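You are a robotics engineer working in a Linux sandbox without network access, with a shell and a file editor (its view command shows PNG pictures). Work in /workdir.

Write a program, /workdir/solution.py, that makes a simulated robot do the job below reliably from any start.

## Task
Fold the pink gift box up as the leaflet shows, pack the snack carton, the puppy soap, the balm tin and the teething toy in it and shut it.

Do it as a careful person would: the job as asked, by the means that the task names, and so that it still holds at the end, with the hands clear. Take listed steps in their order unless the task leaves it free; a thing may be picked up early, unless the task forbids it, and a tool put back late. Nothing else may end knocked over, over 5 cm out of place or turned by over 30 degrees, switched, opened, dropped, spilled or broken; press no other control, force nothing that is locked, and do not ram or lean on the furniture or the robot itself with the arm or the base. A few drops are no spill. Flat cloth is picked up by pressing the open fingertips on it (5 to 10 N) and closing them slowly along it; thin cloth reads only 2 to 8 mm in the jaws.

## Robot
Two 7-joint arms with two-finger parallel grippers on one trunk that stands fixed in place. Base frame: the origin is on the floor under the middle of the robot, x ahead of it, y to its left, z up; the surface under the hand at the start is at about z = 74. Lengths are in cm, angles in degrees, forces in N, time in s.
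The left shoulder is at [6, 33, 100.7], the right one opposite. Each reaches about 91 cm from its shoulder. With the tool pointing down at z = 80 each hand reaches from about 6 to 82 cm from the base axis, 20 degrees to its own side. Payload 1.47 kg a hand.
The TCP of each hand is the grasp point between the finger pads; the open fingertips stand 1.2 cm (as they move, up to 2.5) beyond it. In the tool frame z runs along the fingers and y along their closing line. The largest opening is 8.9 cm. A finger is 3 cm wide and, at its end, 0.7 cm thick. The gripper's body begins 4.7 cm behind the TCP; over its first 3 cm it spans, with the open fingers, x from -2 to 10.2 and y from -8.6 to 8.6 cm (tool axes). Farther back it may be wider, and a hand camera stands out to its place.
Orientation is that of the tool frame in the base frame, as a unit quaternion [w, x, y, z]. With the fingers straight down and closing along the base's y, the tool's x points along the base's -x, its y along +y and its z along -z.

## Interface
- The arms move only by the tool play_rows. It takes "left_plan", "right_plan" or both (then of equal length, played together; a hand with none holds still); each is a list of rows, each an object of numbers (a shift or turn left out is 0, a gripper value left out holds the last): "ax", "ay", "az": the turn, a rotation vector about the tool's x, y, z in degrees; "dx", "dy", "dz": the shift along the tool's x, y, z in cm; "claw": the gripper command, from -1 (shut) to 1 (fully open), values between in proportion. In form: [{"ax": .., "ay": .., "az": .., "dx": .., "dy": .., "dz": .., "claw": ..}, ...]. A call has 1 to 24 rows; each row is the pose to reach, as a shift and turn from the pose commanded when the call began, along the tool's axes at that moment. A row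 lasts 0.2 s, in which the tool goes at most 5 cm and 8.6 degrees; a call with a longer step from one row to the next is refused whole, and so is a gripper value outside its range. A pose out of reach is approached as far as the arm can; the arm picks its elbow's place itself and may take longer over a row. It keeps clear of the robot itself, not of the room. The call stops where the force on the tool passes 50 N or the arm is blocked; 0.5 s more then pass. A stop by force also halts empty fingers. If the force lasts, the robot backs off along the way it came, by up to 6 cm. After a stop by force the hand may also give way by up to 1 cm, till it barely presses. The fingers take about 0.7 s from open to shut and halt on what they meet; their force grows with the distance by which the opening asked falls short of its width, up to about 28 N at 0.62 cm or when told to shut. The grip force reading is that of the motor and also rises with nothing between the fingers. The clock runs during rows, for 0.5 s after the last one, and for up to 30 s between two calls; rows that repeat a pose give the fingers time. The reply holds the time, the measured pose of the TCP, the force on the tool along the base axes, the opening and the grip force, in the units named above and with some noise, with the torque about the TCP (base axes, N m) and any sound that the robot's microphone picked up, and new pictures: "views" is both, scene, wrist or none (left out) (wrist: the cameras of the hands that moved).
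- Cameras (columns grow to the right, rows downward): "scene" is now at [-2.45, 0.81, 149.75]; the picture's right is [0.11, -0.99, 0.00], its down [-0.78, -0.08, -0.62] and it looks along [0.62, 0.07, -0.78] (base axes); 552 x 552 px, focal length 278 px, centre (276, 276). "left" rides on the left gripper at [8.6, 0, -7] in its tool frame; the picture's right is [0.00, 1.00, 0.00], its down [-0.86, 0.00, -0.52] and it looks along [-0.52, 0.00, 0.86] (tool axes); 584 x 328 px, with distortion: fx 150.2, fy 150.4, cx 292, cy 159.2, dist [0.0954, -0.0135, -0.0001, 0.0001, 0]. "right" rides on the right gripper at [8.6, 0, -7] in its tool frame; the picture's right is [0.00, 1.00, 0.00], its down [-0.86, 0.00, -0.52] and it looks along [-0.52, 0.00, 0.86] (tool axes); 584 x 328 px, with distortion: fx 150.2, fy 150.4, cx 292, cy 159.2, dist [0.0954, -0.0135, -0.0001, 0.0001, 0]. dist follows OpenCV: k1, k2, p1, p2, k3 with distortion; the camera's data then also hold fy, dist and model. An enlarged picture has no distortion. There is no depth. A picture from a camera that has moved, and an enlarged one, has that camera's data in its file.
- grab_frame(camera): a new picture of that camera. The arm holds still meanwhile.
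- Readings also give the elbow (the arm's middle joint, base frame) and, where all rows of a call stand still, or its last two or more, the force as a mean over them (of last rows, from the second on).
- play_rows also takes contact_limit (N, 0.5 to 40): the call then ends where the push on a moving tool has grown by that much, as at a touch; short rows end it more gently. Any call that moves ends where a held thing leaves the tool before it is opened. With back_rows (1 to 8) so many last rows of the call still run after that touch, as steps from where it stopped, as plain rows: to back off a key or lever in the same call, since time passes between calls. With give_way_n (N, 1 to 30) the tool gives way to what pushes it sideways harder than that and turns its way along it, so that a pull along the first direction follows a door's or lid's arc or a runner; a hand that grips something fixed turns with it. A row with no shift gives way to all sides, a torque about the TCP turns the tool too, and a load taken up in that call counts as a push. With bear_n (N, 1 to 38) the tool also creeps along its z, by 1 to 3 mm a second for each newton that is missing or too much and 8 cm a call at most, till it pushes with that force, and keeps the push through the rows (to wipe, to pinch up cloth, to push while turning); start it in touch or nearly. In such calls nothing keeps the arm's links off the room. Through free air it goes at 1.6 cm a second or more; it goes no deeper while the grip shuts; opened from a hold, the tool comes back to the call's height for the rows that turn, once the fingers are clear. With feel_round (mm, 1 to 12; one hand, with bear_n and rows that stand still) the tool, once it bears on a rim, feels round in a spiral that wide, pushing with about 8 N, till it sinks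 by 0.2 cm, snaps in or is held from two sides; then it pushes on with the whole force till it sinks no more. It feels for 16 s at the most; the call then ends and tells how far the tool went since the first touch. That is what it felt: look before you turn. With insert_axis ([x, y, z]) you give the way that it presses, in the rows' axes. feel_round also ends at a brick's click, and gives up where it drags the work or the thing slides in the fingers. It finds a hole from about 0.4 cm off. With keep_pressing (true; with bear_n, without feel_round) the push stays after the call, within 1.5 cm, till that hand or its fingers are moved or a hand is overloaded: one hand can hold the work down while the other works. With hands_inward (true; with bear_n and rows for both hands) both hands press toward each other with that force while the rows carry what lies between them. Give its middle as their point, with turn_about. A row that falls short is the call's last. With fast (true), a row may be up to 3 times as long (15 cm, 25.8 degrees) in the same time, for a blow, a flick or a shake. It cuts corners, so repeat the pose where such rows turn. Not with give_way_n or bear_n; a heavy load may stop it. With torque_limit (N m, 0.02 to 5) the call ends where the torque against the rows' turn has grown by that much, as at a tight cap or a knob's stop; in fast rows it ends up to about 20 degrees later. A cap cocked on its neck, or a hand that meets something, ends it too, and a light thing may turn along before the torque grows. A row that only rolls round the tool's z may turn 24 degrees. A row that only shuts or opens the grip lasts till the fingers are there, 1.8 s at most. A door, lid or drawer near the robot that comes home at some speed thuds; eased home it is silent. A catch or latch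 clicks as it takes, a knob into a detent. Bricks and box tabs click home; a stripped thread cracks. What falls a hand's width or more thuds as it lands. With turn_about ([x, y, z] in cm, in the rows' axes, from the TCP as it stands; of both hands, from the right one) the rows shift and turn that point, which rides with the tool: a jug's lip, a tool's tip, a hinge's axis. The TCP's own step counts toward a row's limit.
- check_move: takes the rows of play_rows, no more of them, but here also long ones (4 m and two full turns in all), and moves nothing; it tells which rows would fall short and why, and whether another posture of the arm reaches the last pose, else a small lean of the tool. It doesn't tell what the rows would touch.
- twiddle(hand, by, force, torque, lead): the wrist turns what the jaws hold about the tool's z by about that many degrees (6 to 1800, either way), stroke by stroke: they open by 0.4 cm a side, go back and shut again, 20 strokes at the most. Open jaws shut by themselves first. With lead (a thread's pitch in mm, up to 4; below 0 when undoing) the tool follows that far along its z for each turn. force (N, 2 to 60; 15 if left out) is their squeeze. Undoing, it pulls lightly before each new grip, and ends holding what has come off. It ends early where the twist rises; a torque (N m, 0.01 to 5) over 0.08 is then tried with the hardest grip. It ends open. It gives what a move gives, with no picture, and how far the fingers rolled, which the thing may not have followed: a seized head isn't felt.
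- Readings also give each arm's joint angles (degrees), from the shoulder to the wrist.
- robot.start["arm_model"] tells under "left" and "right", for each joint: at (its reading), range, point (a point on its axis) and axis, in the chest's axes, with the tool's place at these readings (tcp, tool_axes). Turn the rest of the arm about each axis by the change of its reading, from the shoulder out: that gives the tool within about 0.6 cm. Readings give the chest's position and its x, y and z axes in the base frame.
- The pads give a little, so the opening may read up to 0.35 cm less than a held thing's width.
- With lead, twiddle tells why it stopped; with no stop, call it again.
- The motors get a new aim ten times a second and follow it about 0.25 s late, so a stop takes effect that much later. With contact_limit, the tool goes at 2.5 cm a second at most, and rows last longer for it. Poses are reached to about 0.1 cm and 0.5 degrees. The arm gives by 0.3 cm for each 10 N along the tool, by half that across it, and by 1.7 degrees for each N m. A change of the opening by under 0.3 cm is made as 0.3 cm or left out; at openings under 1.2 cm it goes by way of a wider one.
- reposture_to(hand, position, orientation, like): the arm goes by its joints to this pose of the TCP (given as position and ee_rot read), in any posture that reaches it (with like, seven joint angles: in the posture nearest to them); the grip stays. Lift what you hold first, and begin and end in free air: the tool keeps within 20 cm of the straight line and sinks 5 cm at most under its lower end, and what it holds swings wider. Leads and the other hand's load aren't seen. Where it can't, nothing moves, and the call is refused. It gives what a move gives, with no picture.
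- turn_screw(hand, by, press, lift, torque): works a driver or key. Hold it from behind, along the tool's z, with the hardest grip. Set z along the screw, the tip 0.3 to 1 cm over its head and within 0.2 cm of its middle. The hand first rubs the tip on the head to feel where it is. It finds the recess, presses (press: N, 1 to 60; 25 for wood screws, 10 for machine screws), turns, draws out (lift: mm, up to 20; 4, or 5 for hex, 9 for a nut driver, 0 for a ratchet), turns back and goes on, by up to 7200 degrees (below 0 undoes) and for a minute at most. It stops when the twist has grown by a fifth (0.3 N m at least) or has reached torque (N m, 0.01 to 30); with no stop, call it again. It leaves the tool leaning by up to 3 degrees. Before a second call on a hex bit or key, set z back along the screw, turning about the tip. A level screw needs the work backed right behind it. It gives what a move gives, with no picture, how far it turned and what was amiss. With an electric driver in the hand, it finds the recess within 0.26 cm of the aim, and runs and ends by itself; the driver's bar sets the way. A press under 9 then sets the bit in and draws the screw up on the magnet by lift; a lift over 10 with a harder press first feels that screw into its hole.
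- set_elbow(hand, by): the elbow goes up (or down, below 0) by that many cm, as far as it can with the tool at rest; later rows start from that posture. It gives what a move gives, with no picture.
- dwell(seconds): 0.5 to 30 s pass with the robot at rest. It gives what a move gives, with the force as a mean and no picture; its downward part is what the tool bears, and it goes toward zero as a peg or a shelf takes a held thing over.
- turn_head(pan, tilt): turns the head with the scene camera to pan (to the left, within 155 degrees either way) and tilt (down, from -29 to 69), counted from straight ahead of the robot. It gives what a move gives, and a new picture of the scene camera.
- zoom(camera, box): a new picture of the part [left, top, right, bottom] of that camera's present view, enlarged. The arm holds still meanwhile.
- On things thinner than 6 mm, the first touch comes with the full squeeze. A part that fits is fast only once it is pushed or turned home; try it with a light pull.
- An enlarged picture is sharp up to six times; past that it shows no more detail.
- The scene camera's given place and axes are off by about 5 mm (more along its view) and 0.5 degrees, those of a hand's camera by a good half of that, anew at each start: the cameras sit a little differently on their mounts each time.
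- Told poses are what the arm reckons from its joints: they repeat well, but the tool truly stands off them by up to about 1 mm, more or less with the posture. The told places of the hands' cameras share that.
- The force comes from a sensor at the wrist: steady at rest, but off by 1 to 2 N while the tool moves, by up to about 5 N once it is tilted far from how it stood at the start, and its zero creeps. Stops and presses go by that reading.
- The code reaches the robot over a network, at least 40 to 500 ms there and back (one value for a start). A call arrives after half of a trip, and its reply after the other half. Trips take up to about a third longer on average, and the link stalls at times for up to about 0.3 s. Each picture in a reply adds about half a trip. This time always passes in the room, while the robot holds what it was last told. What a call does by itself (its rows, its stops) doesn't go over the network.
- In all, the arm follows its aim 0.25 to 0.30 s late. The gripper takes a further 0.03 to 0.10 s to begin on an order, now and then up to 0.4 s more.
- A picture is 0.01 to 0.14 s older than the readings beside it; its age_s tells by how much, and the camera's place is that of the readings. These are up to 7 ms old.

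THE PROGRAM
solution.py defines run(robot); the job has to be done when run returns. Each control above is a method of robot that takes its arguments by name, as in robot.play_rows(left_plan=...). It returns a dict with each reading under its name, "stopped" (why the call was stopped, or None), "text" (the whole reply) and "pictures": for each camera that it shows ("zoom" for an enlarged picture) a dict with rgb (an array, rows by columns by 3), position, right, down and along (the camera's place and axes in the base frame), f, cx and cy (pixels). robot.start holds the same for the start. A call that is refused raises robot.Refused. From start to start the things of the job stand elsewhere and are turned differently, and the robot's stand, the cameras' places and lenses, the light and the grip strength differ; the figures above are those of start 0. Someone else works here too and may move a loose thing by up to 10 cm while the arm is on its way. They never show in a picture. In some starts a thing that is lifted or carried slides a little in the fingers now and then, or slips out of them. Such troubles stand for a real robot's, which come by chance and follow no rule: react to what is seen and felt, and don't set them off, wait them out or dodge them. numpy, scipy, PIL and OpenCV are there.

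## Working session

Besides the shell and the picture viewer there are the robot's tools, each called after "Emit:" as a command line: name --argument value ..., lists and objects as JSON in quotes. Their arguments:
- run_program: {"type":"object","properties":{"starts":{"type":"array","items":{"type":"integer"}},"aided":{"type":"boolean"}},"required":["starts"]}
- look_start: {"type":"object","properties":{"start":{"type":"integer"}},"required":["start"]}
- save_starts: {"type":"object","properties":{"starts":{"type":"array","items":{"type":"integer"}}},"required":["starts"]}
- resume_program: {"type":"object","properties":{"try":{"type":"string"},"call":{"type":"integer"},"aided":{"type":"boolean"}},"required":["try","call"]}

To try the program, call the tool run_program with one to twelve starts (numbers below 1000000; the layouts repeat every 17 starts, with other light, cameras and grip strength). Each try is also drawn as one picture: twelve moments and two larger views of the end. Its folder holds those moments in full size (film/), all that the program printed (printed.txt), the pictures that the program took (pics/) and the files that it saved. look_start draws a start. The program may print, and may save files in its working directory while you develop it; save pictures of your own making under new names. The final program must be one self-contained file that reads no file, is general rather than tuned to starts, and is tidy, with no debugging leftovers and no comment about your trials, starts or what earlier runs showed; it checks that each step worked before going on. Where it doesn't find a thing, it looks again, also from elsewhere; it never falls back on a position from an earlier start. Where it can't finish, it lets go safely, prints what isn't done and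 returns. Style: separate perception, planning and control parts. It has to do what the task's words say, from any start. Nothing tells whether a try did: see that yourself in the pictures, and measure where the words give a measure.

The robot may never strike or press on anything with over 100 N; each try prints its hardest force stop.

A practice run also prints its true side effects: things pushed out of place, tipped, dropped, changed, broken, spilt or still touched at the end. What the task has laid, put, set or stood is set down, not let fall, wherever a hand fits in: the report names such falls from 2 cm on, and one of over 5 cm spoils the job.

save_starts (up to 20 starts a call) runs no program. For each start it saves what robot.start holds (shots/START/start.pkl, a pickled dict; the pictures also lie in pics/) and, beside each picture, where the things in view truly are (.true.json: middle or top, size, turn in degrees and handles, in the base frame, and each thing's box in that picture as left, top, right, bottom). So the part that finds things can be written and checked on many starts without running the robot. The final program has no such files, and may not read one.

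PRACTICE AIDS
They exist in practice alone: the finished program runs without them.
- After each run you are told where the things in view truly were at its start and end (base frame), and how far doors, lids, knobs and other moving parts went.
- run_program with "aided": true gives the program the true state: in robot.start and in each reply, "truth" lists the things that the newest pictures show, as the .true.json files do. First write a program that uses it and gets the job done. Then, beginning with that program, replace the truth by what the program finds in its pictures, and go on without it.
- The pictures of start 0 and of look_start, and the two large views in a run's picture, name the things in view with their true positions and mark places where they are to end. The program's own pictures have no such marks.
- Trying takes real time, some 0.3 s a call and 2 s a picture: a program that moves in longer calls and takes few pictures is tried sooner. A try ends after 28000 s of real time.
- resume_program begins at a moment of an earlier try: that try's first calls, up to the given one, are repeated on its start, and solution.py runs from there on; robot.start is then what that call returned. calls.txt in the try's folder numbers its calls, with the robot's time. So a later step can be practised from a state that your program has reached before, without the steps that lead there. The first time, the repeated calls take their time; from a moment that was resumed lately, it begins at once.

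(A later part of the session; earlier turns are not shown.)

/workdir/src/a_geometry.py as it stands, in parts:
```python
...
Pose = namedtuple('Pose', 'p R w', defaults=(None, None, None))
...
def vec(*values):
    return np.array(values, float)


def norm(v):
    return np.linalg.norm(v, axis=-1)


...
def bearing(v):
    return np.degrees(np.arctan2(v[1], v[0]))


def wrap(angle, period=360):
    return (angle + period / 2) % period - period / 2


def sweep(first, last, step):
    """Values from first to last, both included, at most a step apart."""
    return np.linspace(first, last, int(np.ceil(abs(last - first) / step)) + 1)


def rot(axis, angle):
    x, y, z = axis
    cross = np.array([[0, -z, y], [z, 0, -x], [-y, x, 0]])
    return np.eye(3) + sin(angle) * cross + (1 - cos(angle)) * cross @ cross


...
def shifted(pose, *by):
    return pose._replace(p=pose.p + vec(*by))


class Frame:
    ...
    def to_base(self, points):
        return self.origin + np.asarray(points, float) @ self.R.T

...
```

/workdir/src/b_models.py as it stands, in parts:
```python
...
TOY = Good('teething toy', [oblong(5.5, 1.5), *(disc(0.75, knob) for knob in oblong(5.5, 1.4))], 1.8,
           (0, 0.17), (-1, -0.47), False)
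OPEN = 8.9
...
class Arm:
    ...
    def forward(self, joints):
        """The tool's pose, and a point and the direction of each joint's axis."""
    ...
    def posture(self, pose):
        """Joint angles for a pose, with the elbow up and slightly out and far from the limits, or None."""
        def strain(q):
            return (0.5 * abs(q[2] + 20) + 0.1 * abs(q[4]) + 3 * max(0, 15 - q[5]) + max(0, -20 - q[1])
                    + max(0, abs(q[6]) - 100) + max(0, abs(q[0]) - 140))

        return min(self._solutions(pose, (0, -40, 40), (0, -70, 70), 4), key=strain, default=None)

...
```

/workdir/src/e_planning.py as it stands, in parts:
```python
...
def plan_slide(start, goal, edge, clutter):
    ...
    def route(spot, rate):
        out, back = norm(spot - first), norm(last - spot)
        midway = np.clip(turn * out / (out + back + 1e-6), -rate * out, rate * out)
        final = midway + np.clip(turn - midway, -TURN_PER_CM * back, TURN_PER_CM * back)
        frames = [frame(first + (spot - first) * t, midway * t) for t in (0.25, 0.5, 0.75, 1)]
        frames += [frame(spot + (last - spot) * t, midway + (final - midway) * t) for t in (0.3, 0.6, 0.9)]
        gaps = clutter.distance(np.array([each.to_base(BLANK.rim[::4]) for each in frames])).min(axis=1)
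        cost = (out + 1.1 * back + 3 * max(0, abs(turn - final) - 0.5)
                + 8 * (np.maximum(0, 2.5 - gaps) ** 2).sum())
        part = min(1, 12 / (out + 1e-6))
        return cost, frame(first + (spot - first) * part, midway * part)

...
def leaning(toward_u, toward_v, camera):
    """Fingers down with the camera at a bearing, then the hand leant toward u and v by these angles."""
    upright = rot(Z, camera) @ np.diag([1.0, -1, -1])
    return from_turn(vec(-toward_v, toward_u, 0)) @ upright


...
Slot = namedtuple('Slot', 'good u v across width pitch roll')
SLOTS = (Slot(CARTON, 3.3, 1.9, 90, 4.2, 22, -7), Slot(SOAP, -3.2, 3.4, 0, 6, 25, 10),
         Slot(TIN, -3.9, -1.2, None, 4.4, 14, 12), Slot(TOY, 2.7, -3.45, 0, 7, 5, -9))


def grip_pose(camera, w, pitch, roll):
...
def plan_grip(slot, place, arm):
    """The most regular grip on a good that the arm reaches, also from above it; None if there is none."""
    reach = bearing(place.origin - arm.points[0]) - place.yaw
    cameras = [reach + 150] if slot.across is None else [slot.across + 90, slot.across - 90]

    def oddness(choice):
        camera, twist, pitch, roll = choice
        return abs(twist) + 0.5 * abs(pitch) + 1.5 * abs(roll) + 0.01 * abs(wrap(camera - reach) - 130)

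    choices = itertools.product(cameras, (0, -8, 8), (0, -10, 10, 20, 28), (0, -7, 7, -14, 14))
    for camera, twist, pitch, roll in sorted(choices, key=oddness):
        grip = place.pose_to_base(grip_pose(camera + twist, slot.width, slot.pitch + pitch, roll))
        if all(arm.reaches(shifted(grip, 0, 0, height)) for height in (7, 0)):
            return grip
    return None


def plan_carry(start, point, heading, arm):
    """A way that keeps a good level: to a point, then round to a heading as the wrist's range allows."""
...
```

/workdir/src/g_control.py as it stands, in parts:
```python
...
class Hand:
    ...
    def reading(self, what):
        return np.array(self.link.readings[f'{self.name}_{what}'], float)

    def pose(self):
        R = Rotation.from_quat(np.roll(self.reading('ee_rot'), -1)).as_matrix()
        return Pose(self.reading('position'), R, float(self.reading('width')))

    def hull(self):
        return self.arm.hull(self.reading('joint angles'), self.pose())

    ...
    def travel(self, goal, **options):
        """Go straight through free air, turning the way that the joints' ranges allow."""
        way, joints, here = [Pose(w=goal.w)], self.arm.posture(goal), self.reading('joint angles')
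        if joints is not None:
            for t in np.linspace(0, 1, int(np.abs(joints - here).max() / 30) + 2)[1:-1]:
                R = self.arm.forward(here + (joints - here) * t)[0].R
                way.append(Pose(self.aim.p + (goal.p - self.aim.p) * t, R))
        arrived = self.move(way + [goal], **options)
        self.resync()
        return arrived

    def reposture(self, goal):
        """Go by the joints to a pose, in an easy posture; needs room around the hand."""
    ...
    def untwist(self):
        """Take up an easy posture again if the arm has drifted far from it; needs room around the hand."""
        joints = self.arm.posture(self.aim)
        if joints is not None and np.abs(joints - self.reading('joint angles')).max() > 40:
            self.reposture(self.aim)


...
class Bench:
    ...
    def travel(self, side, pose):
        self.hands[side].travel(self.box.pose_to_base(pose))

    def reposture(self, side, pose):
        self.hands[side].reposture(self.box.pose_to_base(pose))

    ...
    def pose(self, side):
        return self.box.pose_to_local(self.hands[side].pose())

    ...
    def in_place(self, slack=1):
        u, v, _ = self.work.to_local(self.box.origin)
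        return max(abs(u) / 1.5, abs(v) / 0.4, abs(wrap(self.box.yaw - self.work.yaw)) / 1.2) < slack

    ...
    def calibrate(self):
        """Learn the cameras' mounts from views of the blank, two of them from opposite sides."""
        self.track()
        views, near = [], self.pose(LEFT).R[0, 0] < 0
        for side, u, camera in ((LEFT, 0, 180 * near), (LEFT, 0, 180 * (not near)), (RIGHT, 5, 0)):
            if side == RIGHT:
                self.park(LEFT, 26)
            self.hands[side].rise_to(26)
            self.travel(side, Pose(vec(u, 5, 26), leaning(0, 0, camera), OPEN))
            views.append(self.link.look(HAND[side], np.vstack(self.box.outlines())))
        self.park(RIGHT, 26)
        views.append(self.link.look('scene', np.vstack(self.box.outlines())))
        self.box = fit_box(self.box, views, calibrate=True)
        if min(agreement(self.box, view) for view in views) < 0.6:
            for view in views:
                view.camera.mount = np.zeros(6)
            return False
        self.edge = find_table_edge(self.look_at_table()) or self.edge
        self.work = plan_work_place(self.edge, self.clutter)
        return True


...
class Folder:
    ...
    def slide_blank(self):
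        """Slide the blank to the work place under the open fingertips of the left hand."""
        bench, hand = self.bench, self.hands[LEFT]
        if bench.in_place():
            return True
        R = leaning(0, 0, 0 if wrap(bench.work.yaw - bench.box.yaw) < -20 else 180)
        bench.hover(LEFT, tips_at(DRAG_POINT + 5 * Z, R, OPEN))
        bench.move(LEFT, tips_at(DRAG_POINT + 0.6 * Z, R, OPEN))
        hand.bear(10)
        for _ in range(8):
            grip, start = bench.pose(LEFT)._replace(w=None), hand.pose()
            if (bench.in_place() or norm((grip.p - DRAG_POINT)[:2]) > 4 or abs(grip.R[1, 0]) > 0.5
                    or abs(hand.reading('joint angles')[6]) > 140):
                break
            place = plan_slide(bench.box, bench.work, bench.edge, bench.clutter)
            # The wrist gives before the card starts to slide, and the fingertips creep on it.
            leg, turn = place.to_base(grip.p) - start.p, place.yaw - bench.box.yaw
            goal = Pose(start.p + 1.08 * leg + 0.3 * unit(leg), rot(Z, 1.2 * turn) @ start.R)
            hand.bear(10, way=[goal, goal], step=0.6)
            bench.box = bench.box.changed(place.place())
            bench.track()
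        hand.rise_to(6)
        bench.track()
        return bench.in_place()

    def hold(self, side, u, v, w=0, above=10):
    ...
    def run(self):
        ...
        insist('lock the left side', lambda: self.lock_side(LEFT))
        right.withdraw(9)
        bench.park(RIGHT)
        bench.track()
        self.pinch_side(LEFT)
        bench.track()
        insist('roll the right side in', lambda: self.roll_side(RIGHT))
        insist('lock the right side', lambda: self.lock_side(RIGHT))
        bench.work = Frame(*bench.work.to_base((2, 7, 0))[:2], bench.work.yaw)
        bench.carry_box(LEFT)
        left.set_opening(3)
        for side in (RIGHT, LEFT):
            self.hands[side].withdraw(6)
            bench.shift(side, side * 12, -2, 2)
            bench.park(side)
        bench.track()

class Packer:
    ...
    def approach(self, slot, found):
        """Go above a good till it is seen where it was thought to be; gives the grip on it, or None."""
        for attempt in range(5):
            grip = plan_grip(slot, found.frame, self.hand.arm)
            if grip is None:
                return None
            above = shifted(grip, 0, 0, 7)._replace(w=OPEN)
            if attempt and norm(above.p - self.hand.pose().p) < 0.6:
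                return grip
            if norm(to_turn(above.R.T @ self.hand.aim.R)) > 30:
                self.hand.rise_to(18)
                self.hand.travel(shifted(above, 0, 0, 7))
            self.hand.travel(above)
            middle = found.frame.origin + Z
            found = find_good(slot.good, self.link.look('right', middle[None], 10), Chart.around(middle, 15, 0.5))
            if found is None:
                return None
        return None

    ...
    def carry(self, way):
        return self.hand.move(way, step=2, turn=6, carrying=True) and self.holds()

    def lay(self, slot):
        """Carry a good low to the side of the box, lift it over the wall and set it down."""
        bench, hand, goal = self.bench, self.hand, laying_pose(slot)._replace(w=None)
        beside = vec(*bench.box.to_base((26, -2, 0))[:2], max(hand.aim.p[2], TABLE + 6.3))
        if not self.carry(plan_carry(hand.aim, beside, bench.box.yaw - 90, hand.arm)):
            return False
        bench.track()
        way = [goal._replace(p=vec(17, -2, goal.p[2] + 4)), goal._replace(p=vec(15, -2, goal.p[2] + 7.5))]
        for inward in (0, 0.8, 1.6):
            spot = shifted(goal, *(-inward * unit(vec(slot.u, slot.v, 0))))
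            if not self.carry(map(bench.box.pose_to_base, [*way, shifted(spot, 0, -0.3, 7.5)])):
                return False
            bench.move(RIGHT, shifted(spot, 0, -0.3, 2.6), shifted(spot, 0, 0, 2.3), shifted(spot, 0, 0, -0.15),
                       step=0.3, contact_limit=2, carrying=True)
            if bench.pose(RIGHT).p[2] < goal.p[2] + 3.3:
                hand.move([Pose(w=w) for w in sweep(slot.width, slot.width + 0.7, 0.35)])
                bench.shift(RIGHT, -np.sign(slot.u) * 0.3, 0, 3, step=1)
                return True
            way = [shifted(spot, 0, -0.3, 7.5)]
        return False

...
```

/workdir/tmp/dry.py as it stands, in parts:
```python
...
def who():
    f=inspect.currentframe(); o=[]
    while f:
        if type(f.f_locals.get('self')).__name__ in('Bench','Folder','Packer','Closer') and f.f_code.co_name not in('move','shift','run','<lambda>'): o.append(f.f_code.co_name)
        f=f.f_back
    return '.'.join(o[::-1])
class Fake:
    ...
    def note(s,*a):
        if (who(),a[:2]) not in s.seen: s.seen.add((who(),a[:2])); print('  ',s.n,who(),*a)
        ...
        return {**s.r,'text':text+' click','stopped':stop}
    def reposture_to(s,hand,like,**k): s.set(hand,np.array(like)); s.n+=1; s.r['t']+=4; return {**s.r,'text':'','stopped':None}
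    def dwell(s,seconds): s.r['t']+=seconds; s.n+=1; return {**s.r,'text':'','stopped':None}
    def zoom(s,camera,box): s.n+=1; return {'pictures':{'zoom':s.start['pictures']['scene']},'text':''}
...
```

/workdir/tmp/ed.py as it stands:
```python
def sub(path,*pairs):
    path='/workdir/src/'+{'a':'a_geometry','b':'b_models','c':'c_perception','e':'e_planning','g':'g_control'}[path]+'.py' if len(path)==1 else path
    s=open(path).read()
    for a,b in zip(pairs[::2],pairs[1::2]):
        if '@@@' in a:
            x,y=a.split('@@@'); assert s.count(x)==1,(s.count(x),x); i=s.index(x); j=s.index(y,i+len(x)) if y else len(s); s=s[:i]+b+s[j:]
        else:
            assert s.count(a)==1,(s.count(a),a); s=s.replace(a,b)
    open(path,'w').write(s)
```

```bash
cd /workdir; python3 - <<'E'
exec(open('/workdir/tmp/ed.py').read())
sub('e','def plan_carry(@@@','''def plan_carry(start, wrist, point, heading, arm):
    """A way that keeps a good level: to a point, then round to a heading as the wrist's range allows."""
    swing = bearing(point - arm.points[0]) - bearing(start.p - arm.points[0])
    roughly = wrist - LAYING_WRIST
    turn = roughly + wrap(heading - bearing(np.cross(Z, start.R[:, 1])) - swing - roughly)
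    return [Pose(point, rot(Z, swing + angle) @ start.R) for angle in sweep(turn / 4, turn, 30)]


''',"Slot(TOY, 2.7, -3.45, 0, 7, 5, -9))\n","Slot(TOY, 2.7, -3.45, 0, 7, 5, -9))\nLAYING_WRIST = -130\n")
sub('g',"""        if not self.carry(plan_carry(hand.aim, beside, bench.box.yaw - 90, hand.arm)):""",
"""        if not self.carry(plan_carry(hand.aim, hand.joints()[6], beside, bench.box.yaw - 90, hand.arm)):""",
"""    def hull(self):
        return self.arm.hull(self.reading('joint angles'), self.pose())""","""    def joints(self):
        return self.reading('joint angles')

    def hull(self):
        return self.arm.hull(self.joints(), self.pose())""",
"self.arm.posture(goal), self.reading('joint angles')","self.arm.posture(goal), self.joints()",
"np.abs(joints - self.reading('joint angles'))","np.abs(joints - self.joints())",
"abs(hand.reading('joint angles')[6])","abs(hand.joints()[6])",
"                self.hand.travel(shifted(above, 0, 0, 7))\n","                self.hand.reposture(shifted(above, -5, 0, 7))\n",
"to_base((2, 7, 0))","to_base((4, 6, 0))")
E
sed -i 's/^    def reposture_to(s,hand,like,\*\*k): /    def reposture_to(s,hand,like,**k): s.swing(hand,np.array(like)); /' tmp/dry.py
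python3 - <<'E'
exec(open('/workdir/tmp/ed.py').read())
sub('/workdir/tmp/dry.py',"    def dwell(",'''    def swing(s,h,q1):
        q0=np.array(s.r[h+'_joint angles']); P=np.array([s.arm[h].forward(q0+(q1-q0)*t)[0].p for t in np.linspace(0,1,11)]); dev=norm(P-np.linspace(P[0],P[-1],11)).max(); sink=min(P[0,2],P[-1,2])-P[:,2].min()
        if (dev>9 or sink>1.5) and 'survey' not in who(): s.note(h,'swing %.0f sink %.1f'%(dev,sink),q0.round(),q1.round())
    def dwell(''')
E
python3 tmp/dry.py 1 10 15 > tmp/d1.txt & python3 tmp/dry.py 4 11 13 > tmp/d2.txt; wait; cat tmp/d1.txt tmp/d2.txt | grep -v -e "^The gift" -e "  calls" | cut -c1-190; tmp/lg 043_start6 | head -20; grep -v '^#' runs/043_start6/detail.txt | sed -n 5,24p
```

```text
start 1
   51 calibrate.travel right unreachable [ 57.4  13.  100. ] [ 32.  43.  16.  51. -11.  87. 135.]
start 10
start 15
   245 pack.approach right near limit [ 32.  63. -31.  56.  33.  44. 172.]
   247 pack.pick right near limit [ 32.  64. -30.  56.  34.  42. 171.]
   286 pack.approach right swing 6 sink 1.6 [  68.  -21.  -37.  138.  -38.   42. -110.] [ 79.  38. -74. 107.  42.  62. 157.]
start 4
start 11
start 13
7 _survey.survey 0.0 0.0 0.0 e(-0.75 0.04 -0.1) 1.00
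edge 39.2 -90.0 work [41.2 18. ] e(-0.75 0.04 -0.1)
10 sb.hover -1.5 19.0 -49.1 e(-0.77 0.04 -0.1) 0.99
14 sb -7.0 9.9 -31.6 e(-0.76 0.05 0.4) 0.99
16 sb -11.9 1.3 -16.0 e(-0.71 -0.01 0.0) 0.97
18 sb -12.0 1.0 -15.9 e(-0.76 -0.00 0.1) 0.98
20 sb.hover -12.0 1.0 -16.0 e(-0.75 -0.00 0.0) 0.98
24 sb -0.2 0.2 -1.4 e(-0.69 -0.00 0.6) 0.97
26 sb 0.0 -0.0 -1.3 e(-0.74 -0.05 0.7) 0.96
28 sb -0.1 -0.1 -1.1 e(-0.69 -0.04 -0.1) 0.95
31 sb -0.2 -0.2 -1.0 e(-0.67 0.03 -0.0) 0.98
32 calibrate -0.2 -0.2 -1.0 e(-0.68 0.02 -0.0) 0.98
, in run
AttributeError: 'int' object has no attribute 'origin'
END calls 46 t 72.8
5 _survey.survey.stand_aside R F-0,-0,0 w8.87 |-3,-20,-9,131,-3,68,79
9 slide_blank.hover.travel L F0,0,0 w8.87 |13,37,4,91,-3,50,59
11 slide_blank L F0,-0,1 w8.87 |14,41,3,92,-3,45,60
12 slide_blank L F-3,0,10 w8.91 |14,42,3,92,-3,45,60
13 slide_blank L F2,-3,10 w9.01 box(51.9,25.0,74.1 y-122 t0) |13,24,-1,125,1,29,73
15 slide_blank L F3,-2,10 w9.04 box(43.2,29.9,74.1 y-106 t0) |14,9,-7,148,2,20,86
17 slide_blank L F0,-0,0 w8.87 box(43.0,30.0,74.2 y-106 t0) |14,1,-8,148,0,29,89
19 slide_blank.hover.travel L F0,0,0 w8.87 |14,8,-7,138,1,34,79
21 slide_blank L F0,0,0 w8.87 |13,14,-6,138,4,26,77
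22 slide_blank L F-3,1,11 w8.91 |13,15,-6,138,4,26,77
23 slide_blank L F1,4,10 w9.12 box(42.1,18.2,74.1 y-92 t0) |28,18,-7,134,4,26,111
25 slide_blank L F2,2,8 w9.08 box(41.9,18.0,74.1 y-92 t0) |29,17,-7,135,4,25,111
27 slide_blank L F1,-3,10 w9.08 box(41.8,18.1,74.1 y-91 t0) |29,17,-7,136,4,25,111
29 slide_blank L F0,0,-0 w8.87 box(41.7,18.2,74.2 y-91 t0) |29,11,-8,135,2,32,113
30 slide_blank L F0,0,-0 w8.87 |29,10,-8,135,2,33,112
33 calibrate L F0,0,0 w8.87 |29,-7,-7,119,-1,66,115
34 calibrate.travel L F0,0,0 w8.87 |29,-9,-8,121,-1,67,110
36 calibrate L F0,0,0 w8.87 |29,-9,-8,121,-1,67,110
37 calibrate.travel L F0,0,0 w8.87 |36,-9,-14,121,-2,67,-26
38 calibrate.travel L F0,0,0 w8.87 |43,-10,-21,121,-3,67,-67
```

```bash
cd /workdir; python3 - <<'E'
exec(open('/workdir/tmp/ed.py').read())
sub('e',"""        cost = (out + 1.1 * back + 3 * max(0, abs(turn - final) - 0.5)
                + 8 * (np.maximum(0, 2.5 - gaps) ** 2).sum())""","""        cost = (out + 1.1 * back + np.interp(abs(turn - final), [0.6, 1.2, 180], [0, 15, 550])
                + 8 * (np.maximum(0, 2.5 - gaps) ** 2).sum())""")
sub('g',"return bench.in_place()\n","return bench.in_place(1.4)\n",
"Pose(vec(u, 5, 26), leaning(0, 0, camera), OPEN)","Pose(vec(u, 5 - u / 2, 26), leaning(0, 0, camera), OPEN)")
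E
python3 tmp/dry.py 6 1; ./mk x1
```

```text
start 6
   274 pack.approach right near limit [  63.   18.  -50.  126.   19.   39. -173.]
   276 pack.pick right near limit [  60.   20.  -47.  126.   22.   37. -175.]
   280 pack.lay.carry right near limit [  51.   19.  -35.  129.   17.   32. -171.]
The gift box is folded, packed and shut.
  calls 361 t 805
start 1
   39 calibrate.travel right unreachable [ 55.5   13.56 100.  ] [ 32.  39.  18.  57. -11.  85. 135.]
The gift box is folded, packed and shut.
  calls 384 t 862
1794 solution.py
```

```bash
cd /workdir; python3 - <<'E'
exec(open('/workdir/tmp/ed.py').read())
sub('e',"""        return abs(twist) + 0.5 * abs(pitch) + 1.5 * abs(roll) + 0.01 * abs(wrap(camera - reach) - 130)""",
"""        wrist = np.interp(wrap(camera + twist - reach), [-180, -140, 130, 155, 180], [14, 3, 0, 0, 14])
        return abs(twist) + 0.5 * abs(pitch) + 1.5 * abs(roll) + wrist""","[reach + 150]","[reach + 140]")
sub('g',"Pose(vec(u, 5 - u / 2, 26), leaning(0, 0, camera), OPEN)","Pose(vec(u, 5 - u, 26), leaning(0, 0, camera), OPEN)")
E
python3 tmp/dry.py 6 1; ./mk x1
```

```text
start 6
The gift box is folded, packed and shut.
  calls 364 t 816
start 1
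The gift box is folded, packed and shut.
  calls 384 t 863
1795 solution.py
```

Emit:
run_program --starts '[0,1,12,15]' --aided true

```text
start 0: the program ran to its end; ended at 192 s after 93 calls; force stops 0; side effects: none; picture: runs/044_start0/film.png
truly, at the start (base frame, cm): pink gift box middle [60.6, 31.4, 74.1], turned -80.0 degrees; snack carton middle [70.1, -13.2, 75.8], turned 137.0 degrees; pink gift box inside top [61.0, 31.4, 74.3], turned -80.0 degrees; puppy soap middle [68.3, -20.8, 75.7], turned 144.0 degrees; balm tin middle [77.6, -10.6, 75.7], turned 140.0 degrees; teething toy middle [78.9, -3.3, 75.7], turned 145.0 degrees; pink gift box front wall middle [52.0, 29.8, 74.1], turned to 0.0 degrees (shut 90.0, open 0.0); pink gift box right front ear middle [54.0, 18.9, 74.1], turned to -0.0 degrees (shut 90.0, open 0.0); pink gift box left front ear middle [50.1, 40.8, 74.1], turned to -0.0 degrees (shut 90.0, open 0.0); pink gift box right outer wall middle [62.6, 19.8, 74.1], turned to -0.0 degrees (shut 90.0, open 0.0); pink gift box right wall top middle [63.2, 16.6, 74.1], turned to 0.0 degrees (shut 90.0, open 0.0); pink gift box left outer wall middle [58.6, 42.9, 74.1], turned to -0.0 degrees (shut 90.0, open 0.0); pink gift box right inner wall middle [63.8, 13.5, 74.1], turned to 0.0 degrees (shut 90.0, open 0.0); pink gift box left wall top middle [58.0, 46.1, 74.1], turned to 0.0 degrees (shut 90.0, open 0.0); pink gift box back wall middle [69.3, 32.9, 74.1], turned to -0.0 degrees (shut 90.0, open 0.0); pink gift box left inner wall middle [57.5, 49.3, 74.1], turned to 0.0 degrees (shut 90.0, open 0.0)
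truly, at the end (base frame, cm): pink gift box middle [44.9, 7.3, 74.1], turned -103.0 degrees; snack carton middle [70.1, -13.2, 75.8], turned 137.0 degrees; pink gift box inside top [45.3, 7.2, 74.3], turned -103.0 degrees; puppy soap middle [68.3, -20.8, 75.7], turned 144.0 degrees; balm tin middle [77.6, -10.6, 75.7], turned 140.0 degrees; teething toy middle [78.9, -3.3, 75.7], turned 145.0 degrees; pink gift box tuck flap middle [52.1, 5.6, 93.9], turned to 1.3 degrees (shut 90.0, open 0.0); pink gift box left lid wing middle [53.9, 15.3, 85.8], turned to -1.3 degrees (shut 90.0, open 0.0); pink gift box right lid wing middle [49.3, -3.9, 85.8], turned to 0.1 degrees (shut 90.0, open 0.0); pink gift box lid middle [51.6, 5.7, 85.7], turned to 1.0 degrees (shut 90.0, open 0.0); pink gift box left back ear middle [54.4, 16.3, 76.8], turned to -22.3 degrees (shut 90.0, open 0.0); pink gift box right back ear middle [49.3, -5.0, 76.8], turned to -22.3 degrees (shut 90.0, open 0.0); pink gift box back wall middle [50.9, 5.9, 77.1], turned to 84.9 degrees (shut 90.0, open 0.0); pink gift box right inner wall middle [40.7, -10.4, 74.2], turned to 0.2 degrees (shut 90.0, open 0.0); pink gift box left outer wall middle [47.6, 18.7, 74.2], turned to 0.2 degrees (shut 90.0, open 0.0); pink gift box right wall top middle [41.4, -7.3, 74.2], turned to -0.3 degrees (shut 90.0, open 0.0)
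truly, parts that move: pink gift box front wall turns from 90 (shut) to 0 (open) degrees: 0 at the start, -0.1 to 0 on the way, -0.1 at the end; pink gift box right front ear turns from 90 (shut) to 0 (open) degrees: -0 at the start, -0 to -0 on the way, -0 at the end; pink gift box left front ear turns from 90 (shut) to 0 (open) degrees: -0 at the start, -0 to -0 on the way, -0 at the end; pink gift box right outer wall turns from 90 (shut) to 0 (open) degrees: -0 at the start, -0 to 0.1 on the way, 0.1 at the end; pink gift box right wall top turns from 90 (shut) to 0 (open) degrees: 0 at the start, -0.4 to 0 on the way, -0.3 at the end; pink gift box left outer wall turns from 90 (shut) to 0 (open) degrees: -0 at the start, -0 to 0.2 on the way, 0.2 at the end; pink gift box right inner wall turns from 90 (shut) to 0 (open) degrees: 0 at the start, 0 to 0.4 on the way, 0.2 at the end; pink gift box left wall top turns from 90 (shut) to 0 (open) degrees: 0 at the start, 0 to 0 on the way, 0 at the end
Not done: fold the box up, pack the goods, shut the box (the box does not lie still).

start 1: the program ran to its end; ended at 496 s after 204 calls; force stops 0; side effects: none; picture: runs/044_start1/film.png
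truly, at the start (base frame, cm): pink gift box middle [65.4, 27.5, 74.1], turned 42.0 degrees; snack carton middle [74.3, -18.3, 75.8], turned -79.0 degrees; pink gift box inside top [65.1, 27.8, 74.3], turned 42.0 degrees; puppy soap middle [80.2, -13.2, 75.7], turned -72.0 degrees; balm tin middle [66.7, -16.2, 75.7], turned -76.0 degrees; teething toy middle [61.5, -21.3, 75.7], turned -71.0 degrees; pink gift box left inner wall middle [51.8, 15.4, 74.1], turned to 0.0 degrees (shut 90.0, open 0.0); pink gift box left wall top middle [54.2, 17.6, 74.1], turned to 0.0 degrees (shut 90.0, open 0.0); pink gift box left back ear middle [51.3, 26.6, 74.1], turned to 0.0 degrees (shut 90.0, open 0.0); pink gift box left outer wall middle [56.6, 19.7, 74.1], turned to -0.0 degrees (shut 90.0, open 0.0); pink gift box left lid wing middle [46.4, 34.1, 74.1], turned to 0.0 degrees (shut 90.0, open 0.0); pink gift box left front ear middle [62.8, 13.7, 74.1], turned to -0.0 degrees (shut 90.0, open 0.0); pink gift box back wall middle [59.5, 34.1, 74.1], turned to -0.0 degrees (shut 90.0, open 0.0); pink gift box lid middle [53.8, 40.6, 74.1], turned to -0.0 degrees (shut 90.0, open 0.0); pink gift box front wall middle [71.2, 21.0, 74.1], turned to 0.0 degrees (shut 90.0, open 0.0); pink gift box tuck flap middle [48.3, 46.7, 74.1], turned to 0.0 degrees (shut 90.0, open 0.0)
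truly, at the end (base frame, cm): pink gift box middle [52.2, 17.6, 74.1], turned -91.0 degrees; snack carton middle [74.3, -18.3, 75.8], turned -79.0 degrees; pink gift box inside top [52.6, 17.6, 74.3], turned -91.0 degrees; puppy soap middle [80.2, -13.2, 75.7], turned -72.0 degrees; balm tin middle [66.7, -16.2, 75.7], turned -76.0 degrees; teething toy middle [61.5, -21.3, 75.7], turned -71.0 degrees; pink gift box tuck flap middle [60.2, 17.4, 93.9], turned to 1.2 degrees (shut 90.0, open 0.0); pink gift box right lid wing middle [59.1, 7.6, 85.8], turned to 0.1 degrees (shut 90.0, open 0.0); pink gift box lid middle [59.4, 17.5, 85.6], turned to 0.3 degrees (shut 90.0, open 0.0); pink gift box left lid wing middle [59.6, 27.3, 85.8], turned to 0.1 degrees (shut 90.0, open 0.0); pink gift box right back ear middle [55.6, 8.9, 77.2], turned to 87.6 degrees (shut 90.0, open 0.0); pink gift box right front ear middle [48.7, 9.3, 77.0], turned to 91.4 degrees (shut 90.0, open 0.0); pink gift box back wall middle [58.4, 17.5, 77.0], turned to 83.8 degrees (shut 90.0, open 0.0); pink gift box front wall middle [46.3, 17.8, 77.0], turned to 89.0 degrees (shut 90.0, open 0.0); pink gift box right outer wall middle [51.9, 5.9, 74.2], turned to 0.0 degrees (shut 90.0, open 0.0); pink gift box left inner wall middle [52.7, 35.8, 74.2], turned to -0.0 degrees (shut 90.0, open 0.0)
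truly, parts that move: pink gift box left inner wall turns from 90 (shut) to 0 (open) degrees: 0 at the start, 0 to 0 on the way, -0 at the end; pink gift box left wall top turns from 90 (shut) to 0 (open) degrees: 0 at the start, 0 to 0 on the way, 0 at the end; pink gift box left back ear turns from 90 (shut) to 0 (open) degrees: 0 at the start, -35.7 to 148.7 on the way, 88.6 at the end; pink gift box left outer wall turns from 90 (shut) to 0 (open) degrees: -0 at the start, -0 to -0 on the way, 0 at the end; pink gift box left lid wing turns from 90 (shut) to 0 (open) degrees: 0 at the start, 0 to 0.1 on the way, 0.1 at the end; pink gift box left front ear turns from 90 (shut) to 0 (open) degrees: -0 at the start, -50.7 to 153.8 on the way, 92.1 at the end; pink gift box back wall turns from 90 (shut) to 0 (open) degrees: -0 at the start, -0.8 to 150 on the way, 83.8 at the end; pink gift box lid turns from 90 (shut) to 0 (open) degrees: -0 at the start, -0 to 7.9 on the way, 0.3 at the end
Not done: fold the box up, pack the goods, shut the box (could not fold the left front ear).

start 12: the program ran to its end; ended at 505 s after 176 calls; force stops 0; side effects: none; picture: runs/044_start12/film.png
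truly, at the start (base frame, cm): pink gift box middle [57.1, 24.2, 74.1], turned -109.0 degrees; snack carton middle [64.3, -8.5, 75.8], turned 26.0 degrees; pink gift box inside top [57.5, 24.1, 74.3], turned -109.0 degrees; puppy soap middle [57.9, -4.0, 75.7], turned 33.0 degrees; balm tin middle [64.1, -16.4, 75.7], turned 29.0 degrees; teething toy middle [70.5, -20.2, 75.7], turned 34.0 degrees; pink gift box right front ear middle [45.3, 16.5, 74.1], turned to -0.0 degrees (shut 90.0, open 0.0); pink gift box front wall middle [48.8, 27.0, 74.1], turned to 0.0 degrees (shut 90.0, open 0.0); pink gift box right outer wall middle [53.3, 13.1, 74.1], turned to -0.0 degrees (shut 90.0, open 0.0); pink gift box right wall top middle [52.3, 10.0, 74.1], turned to 0.0 degrees (shut 90.0, open 0.0); pink gift box right inner wall middle [51.3, 7.0, 74.1], turned to 0.0 degrees (shut 90.0, open 0.0); pink gift box left front ear middle [52.4, 37.5, 74.1], turned to -0.0 degrees (shut 90.0, open 0.0); gift goods board middle [64.5, -11.8, 74.6], turned 29.0 degrees; pink gift box right back ear middle [61.7, 10.9, 74.1], turned to 0.0 degrees (shut 90.0, open 0.0); pink gift box left outer wall middle [60.8, 35.3, 74.1], turned to -0.0 degrees (shut 90.0, open 0.0); pink gift box back wall middle [65.4, 21.4, 74.1], turned to -0.0 degrees (shut 90.0, open 0.0)
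truly, at the end (base frame, cm): pink gift box middle [42.2, 19.8, 74.1], turned -91.0 degrees; snack carton middle [64.3, -8.5, 75.8], turned 26.0 degrees; pink gift box inside top [42.6, 19.8, 74.3], turned -91.0 degrees; puppy soap middle [57.9, -4.0, 75.7], turned 33.0 degrees; balm tin middle [64.1, -16.4, 75.7], turned 29.0 degrees; teething toy middle [70.5, -20.2, 75.7], turned 34.0 degrees; pink gift box tuck flap middle [50.4, 19.7, 93.8], turned to 1.2 degrees (shut 90.0, open 0.0); pink gift box right lid wing middle [49.4, 9.9, 85.7], turned to 0.0 degrees (shut 90.0, open 0.0); pink gift box lid middle [49.4, 19.7, 85.6], turned to 0.4 degrees (shut 90.0, open 0.0); pink gift box left lid wing middle [49.6, 29.6, 85.7], turned to 0.0 degrees (shut 90.0, open 0.0); pink gift box right back ear middle [45.7, 11.2, 77.2], turned to 87.7 degrees (shut 90.0, open 0.0); pink gift box right front ear middle [38.7, 11.3, 77.0], turned to 89.7 degrees (shut 90.0, open 0.0); pink gift box back wall middle [48.4, 19.7, 77.0], turned to 82.9 degrees (shut 90.0, open 0.0); pink gift box front wall middle [36.2, 19.9, 77.0], turned to 88.1 degrees (shut 90.0, open 0.0); pink gift box right outer wall middle [42.0, 8.0, 74.2], turned to 0.0 degrees (shut 90.0, open 0.0); pink gift box left inner wall middle [42.3, 38.0, 74.2], turned to -0.0 degrees (shut 90.0, open 0.0)
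truly, parts that move: pink gift box right front ear turns from 90 (shut) to 0 (open) degrees: -0 at the start, -51.7 to 150.8 on the way, 89.7 at the end; pink gift box front wall turns from 90 (shut) to 0 (open) degrees: 0 at the start, -0.1 to 152.7 on the way, 88.1 at the end; pink gift box right outer wall turns from 90 (shut) to 0 (open) degrees: -0 at the start, -0 to -0 on the way, 0 at the end; pink gift box right wall top turns from 90 (shut) to 0 (open) degrees: 0 at the start, -0.4 to 0 on the way, 0 at the end; pink gift box right inner wall turns from 90 (shut) to 0 (open) degrees: 0 at the start, 0 to 0.4 on the way, 0.2 at the end; pink gift box left front ear turns from 90 (shut) to 0 (open) degrees: -0 at the start, -51.7 to 152 on the way, 91 at the end; pink gift box right back ear turns from 90 (shut) to 0 (open) degrees: 0 at the start, -31.2 to 146.9 on the way, 87.7 at the end; pink gift box left outer wall turns from 90 (shut) to 0 (open) degrees: -0 at the start, -0 to 0.4 on the way, -0 at the end
Not done: fold the box up, pack the goods, shut the box (could not fold the left front ear).

start 15: the program ran to its end; ended at 994 s after 405 calls; force stops 1, the hardest at 50 N; side effects: none; picture: runs/044_start15/film.png
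truly, at the start (base frame, cm): pink gift box middle [57.6, 15.4, 74.1], turned -3.0 degrees; snack carton middle [76.7, -15.9, 75.8], turned -86.0 degrees; pink gift box inside top [57.7, 15.8, 74.3], turned -3.0 degrees; puppy soap middle [83.2, -11.5, 75.7], turned -79.0 degrees; balm tin middle [69.5, -12.7, 75.7], turned -83.0 degrees; teething toy middle [63.6, -17.2, 75.7], turned -78.0 degrees; pink gift box left wall top middle [42.7, 16.2, 74.1], turned to -0.0 degrees (shut 90.0, open 0.0); pink gift box left outer wall middle [45.9, 16.0, 74.1], turned to -0.0 degrees (shut 90.0, open 0.0); pink gift box left inner wall middle [39.5, 16.3, 74.1], turned to -0.0 degrees (shut 90.0, open 0.0); pink gift box left back ear middle [47.0, 24.6, 74.1], turned to 0.0 degrees (shut 90.0, open 0.0); pink gift box left front ear middle [46.1, 7.3, 74.1], turned to -0.0 degrees (shut 90.0, open 0.0); pink gift box back wall middle [58.1, 24.2, 74.1], turned to -0.0 degrees (shut 90.0, open 0.0); pink gift box front wall middle [57.2, 6.6, 74.1], turned to 0.0 degrees (shut 90.0, open 0.0); pink gift box left lid wing middle [48.7, 33.4, 74.1], turned to 0.0 degrees (shut 90.0, open 0.0); pink gift box lid middle [58.5, 32.8, 74.1], turned to -0.0 degrees (shut 90.0, open 0.0); pink gift box right outer wall middle [69.4, 14.8, 74.1], turned to -0.0 degrees (shut 90.0, open 0.0)
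truly, at the end (base frame, cm): pink gift box middle [48.3, 14.9, 74.1], turned -95.0 degrees; snack carton middle [49.8, 10.7, 75.3], turned 173.0 degrees; pink gift box inside top [48.7, 14.8, 74.3], turned -95.0 degrees; puppy soap middle [52.0, 17.8, 75.2], turned -95.0 degrees; balm tin middle [47.7, 19.0, 75.2], turned -65.0 degrees; teething toy middle [44.7, 12.2, 75.2], turned 86.0 degrees; pink gift box left lid wing middle [53.0, 21.7, 85.9], turned to 102.1 degrees (shut 90.0, open 0.0); pink gift box left wall top middle [49.1, 23.3, 79.9], turned to 94.4 degrees (shut 90.0, open 0.0); pink gift box left front ear middle [45.9, 23.6, 76.9], turned to 89.5 degrees (shut 90.0, open 0.0); pink gift box left outer wall middle [49.2, 23.7, 77.1], turned to 89.6 degrees (shut 90.0, open 0.0); pink gift box tuck flap middle [52.8, 14.4, 93.2], turned to 46.2 degrees (shut 90.0, open 0.0); pink gift box left inner wall middle [49.1, 23.0, 77.0], turned to 85.7 degrees (shut 90.0, open 0.0); pink gift box right wall top middle [47.5, 6.4, 79.9], turned to 93.8 degrees (shut 90.0, open 0.0); pink gift box right lid wing middle [51.7, 7.3, 85.9], turned to 103.3 degrees (shut 90.0, open 0.0); pink gift box right outer wall middle [47.5, 6.0, 77.1], turned to 89.6 degrees (shut 90.0, open 0.0); pink gift box right front ear middle [44.3, 6.7, 76.9], turned to 89.5 degrees (shut 90.0, open 0.0)
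truly, parts that move: pink gift box left wall top turns from 90 (shut) to 0 (open) degrees: -0 at the start, -0 to 128.4 on the way, 94.4 at the end; pink gift box left outer wall turns from 90 (shut) to 0 (open) degrees: -0 at the start, -0 to 90.4 on the way, 89.6 at the end; pink gift box left inner wall turns from 90 (shut) to 0 (open) degrees: -0 at the start, -0 to 109.3 on the way, 85.7 at the end; pink gift box left back ear turns from 90 (shut) to 0 (open) degrees: 0 at the start, -33.7 to 149.9 on the way, 89.5 at the end; pink gift box left front ear turns from 90 (shut) to 0 (open) degrees: -0 at the start, -51.7 to 151.7 on the way, 89.5 at the end; pink gift box back wall turns from 90 (shut) to 0 (open) degrees: -0 at the start, -0.8 to 149.5 on the way, 89.4 at the end; pink gift box front wall turns from 90 (shut) to 0 (open) degrees: 0 at the start, -0.2 to 152.7 on the way, 91.3 at the end; pink gift box left lid wing turns from 90 (shut) to 0 (open) degrees: 0 at the start, 0 to 172 on the way, 102.1 at the end
The gift box is folded, packed and shut.
```

```bash
cd /workdir; tmp/sm 044 | grep -v -E "^[0-9]{1,2} .*NOFIT"
```

```text
== 044_start0
edge 45.0 -90.4 work [46.99 17.99] e(0.17 -0.91 -0.5) back=9 flap=-4 back=91 
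PRINT Not done: fold the box up, pack the goods, shut the box (the box does not lie still). 
END calls 93 t 191.8 
== 044_start1
edge 50.4 -90.0 work [52.4 18. ] e(0.40 0.16 -0.6) 
PRINT Not done: fold the box up, pack the goods, shut the box (could not fold the left front ear). 
END calls 204 t 496.2 
== 044_start12
edge 39.3 -89.6 work [41.3  19.51] e(-0.68 0.21 0.8) back=10 flap=-5 back=88 front=91 Rbe=88 Rfe=89 REALIGN 2.2 0.5 -7.4 Lbe=91 Lfe=-1 Lfe=-1 Lfe=-1 
PRINT Not done: fold the box up, pack the goods, shut the box (could not fold the left front ear). 
END calls 176 t 504.4 
== 044_start15
edge 40.2 -90.0 work [42.2 18. ] e(0.30 0.53 0.1) back=9 flap=-5 back=88 front=92 Rbe=87 Rfe=90 REALIGN 1.0 0.1 -3.9 Lbe=90 Lfe=91 Rw=4 Rw=4  Lw=103 
344 release_front row 1 (right hand): the force on the tool passed its limit at 50 N (the readings are from after the s flap=119 Rw=89 Rw=131 
402 shut_lid.track.measure NOFIT right 0.69 e(0.09 -0.11 -1.0) 
404 shut_lid.track.measure NOFIT right 0.31 e(10.90 35.48 -10.2) Rw=134 
PRINT The gift box is folded, packed and shut. 
END calls 405 t 994.1 
```

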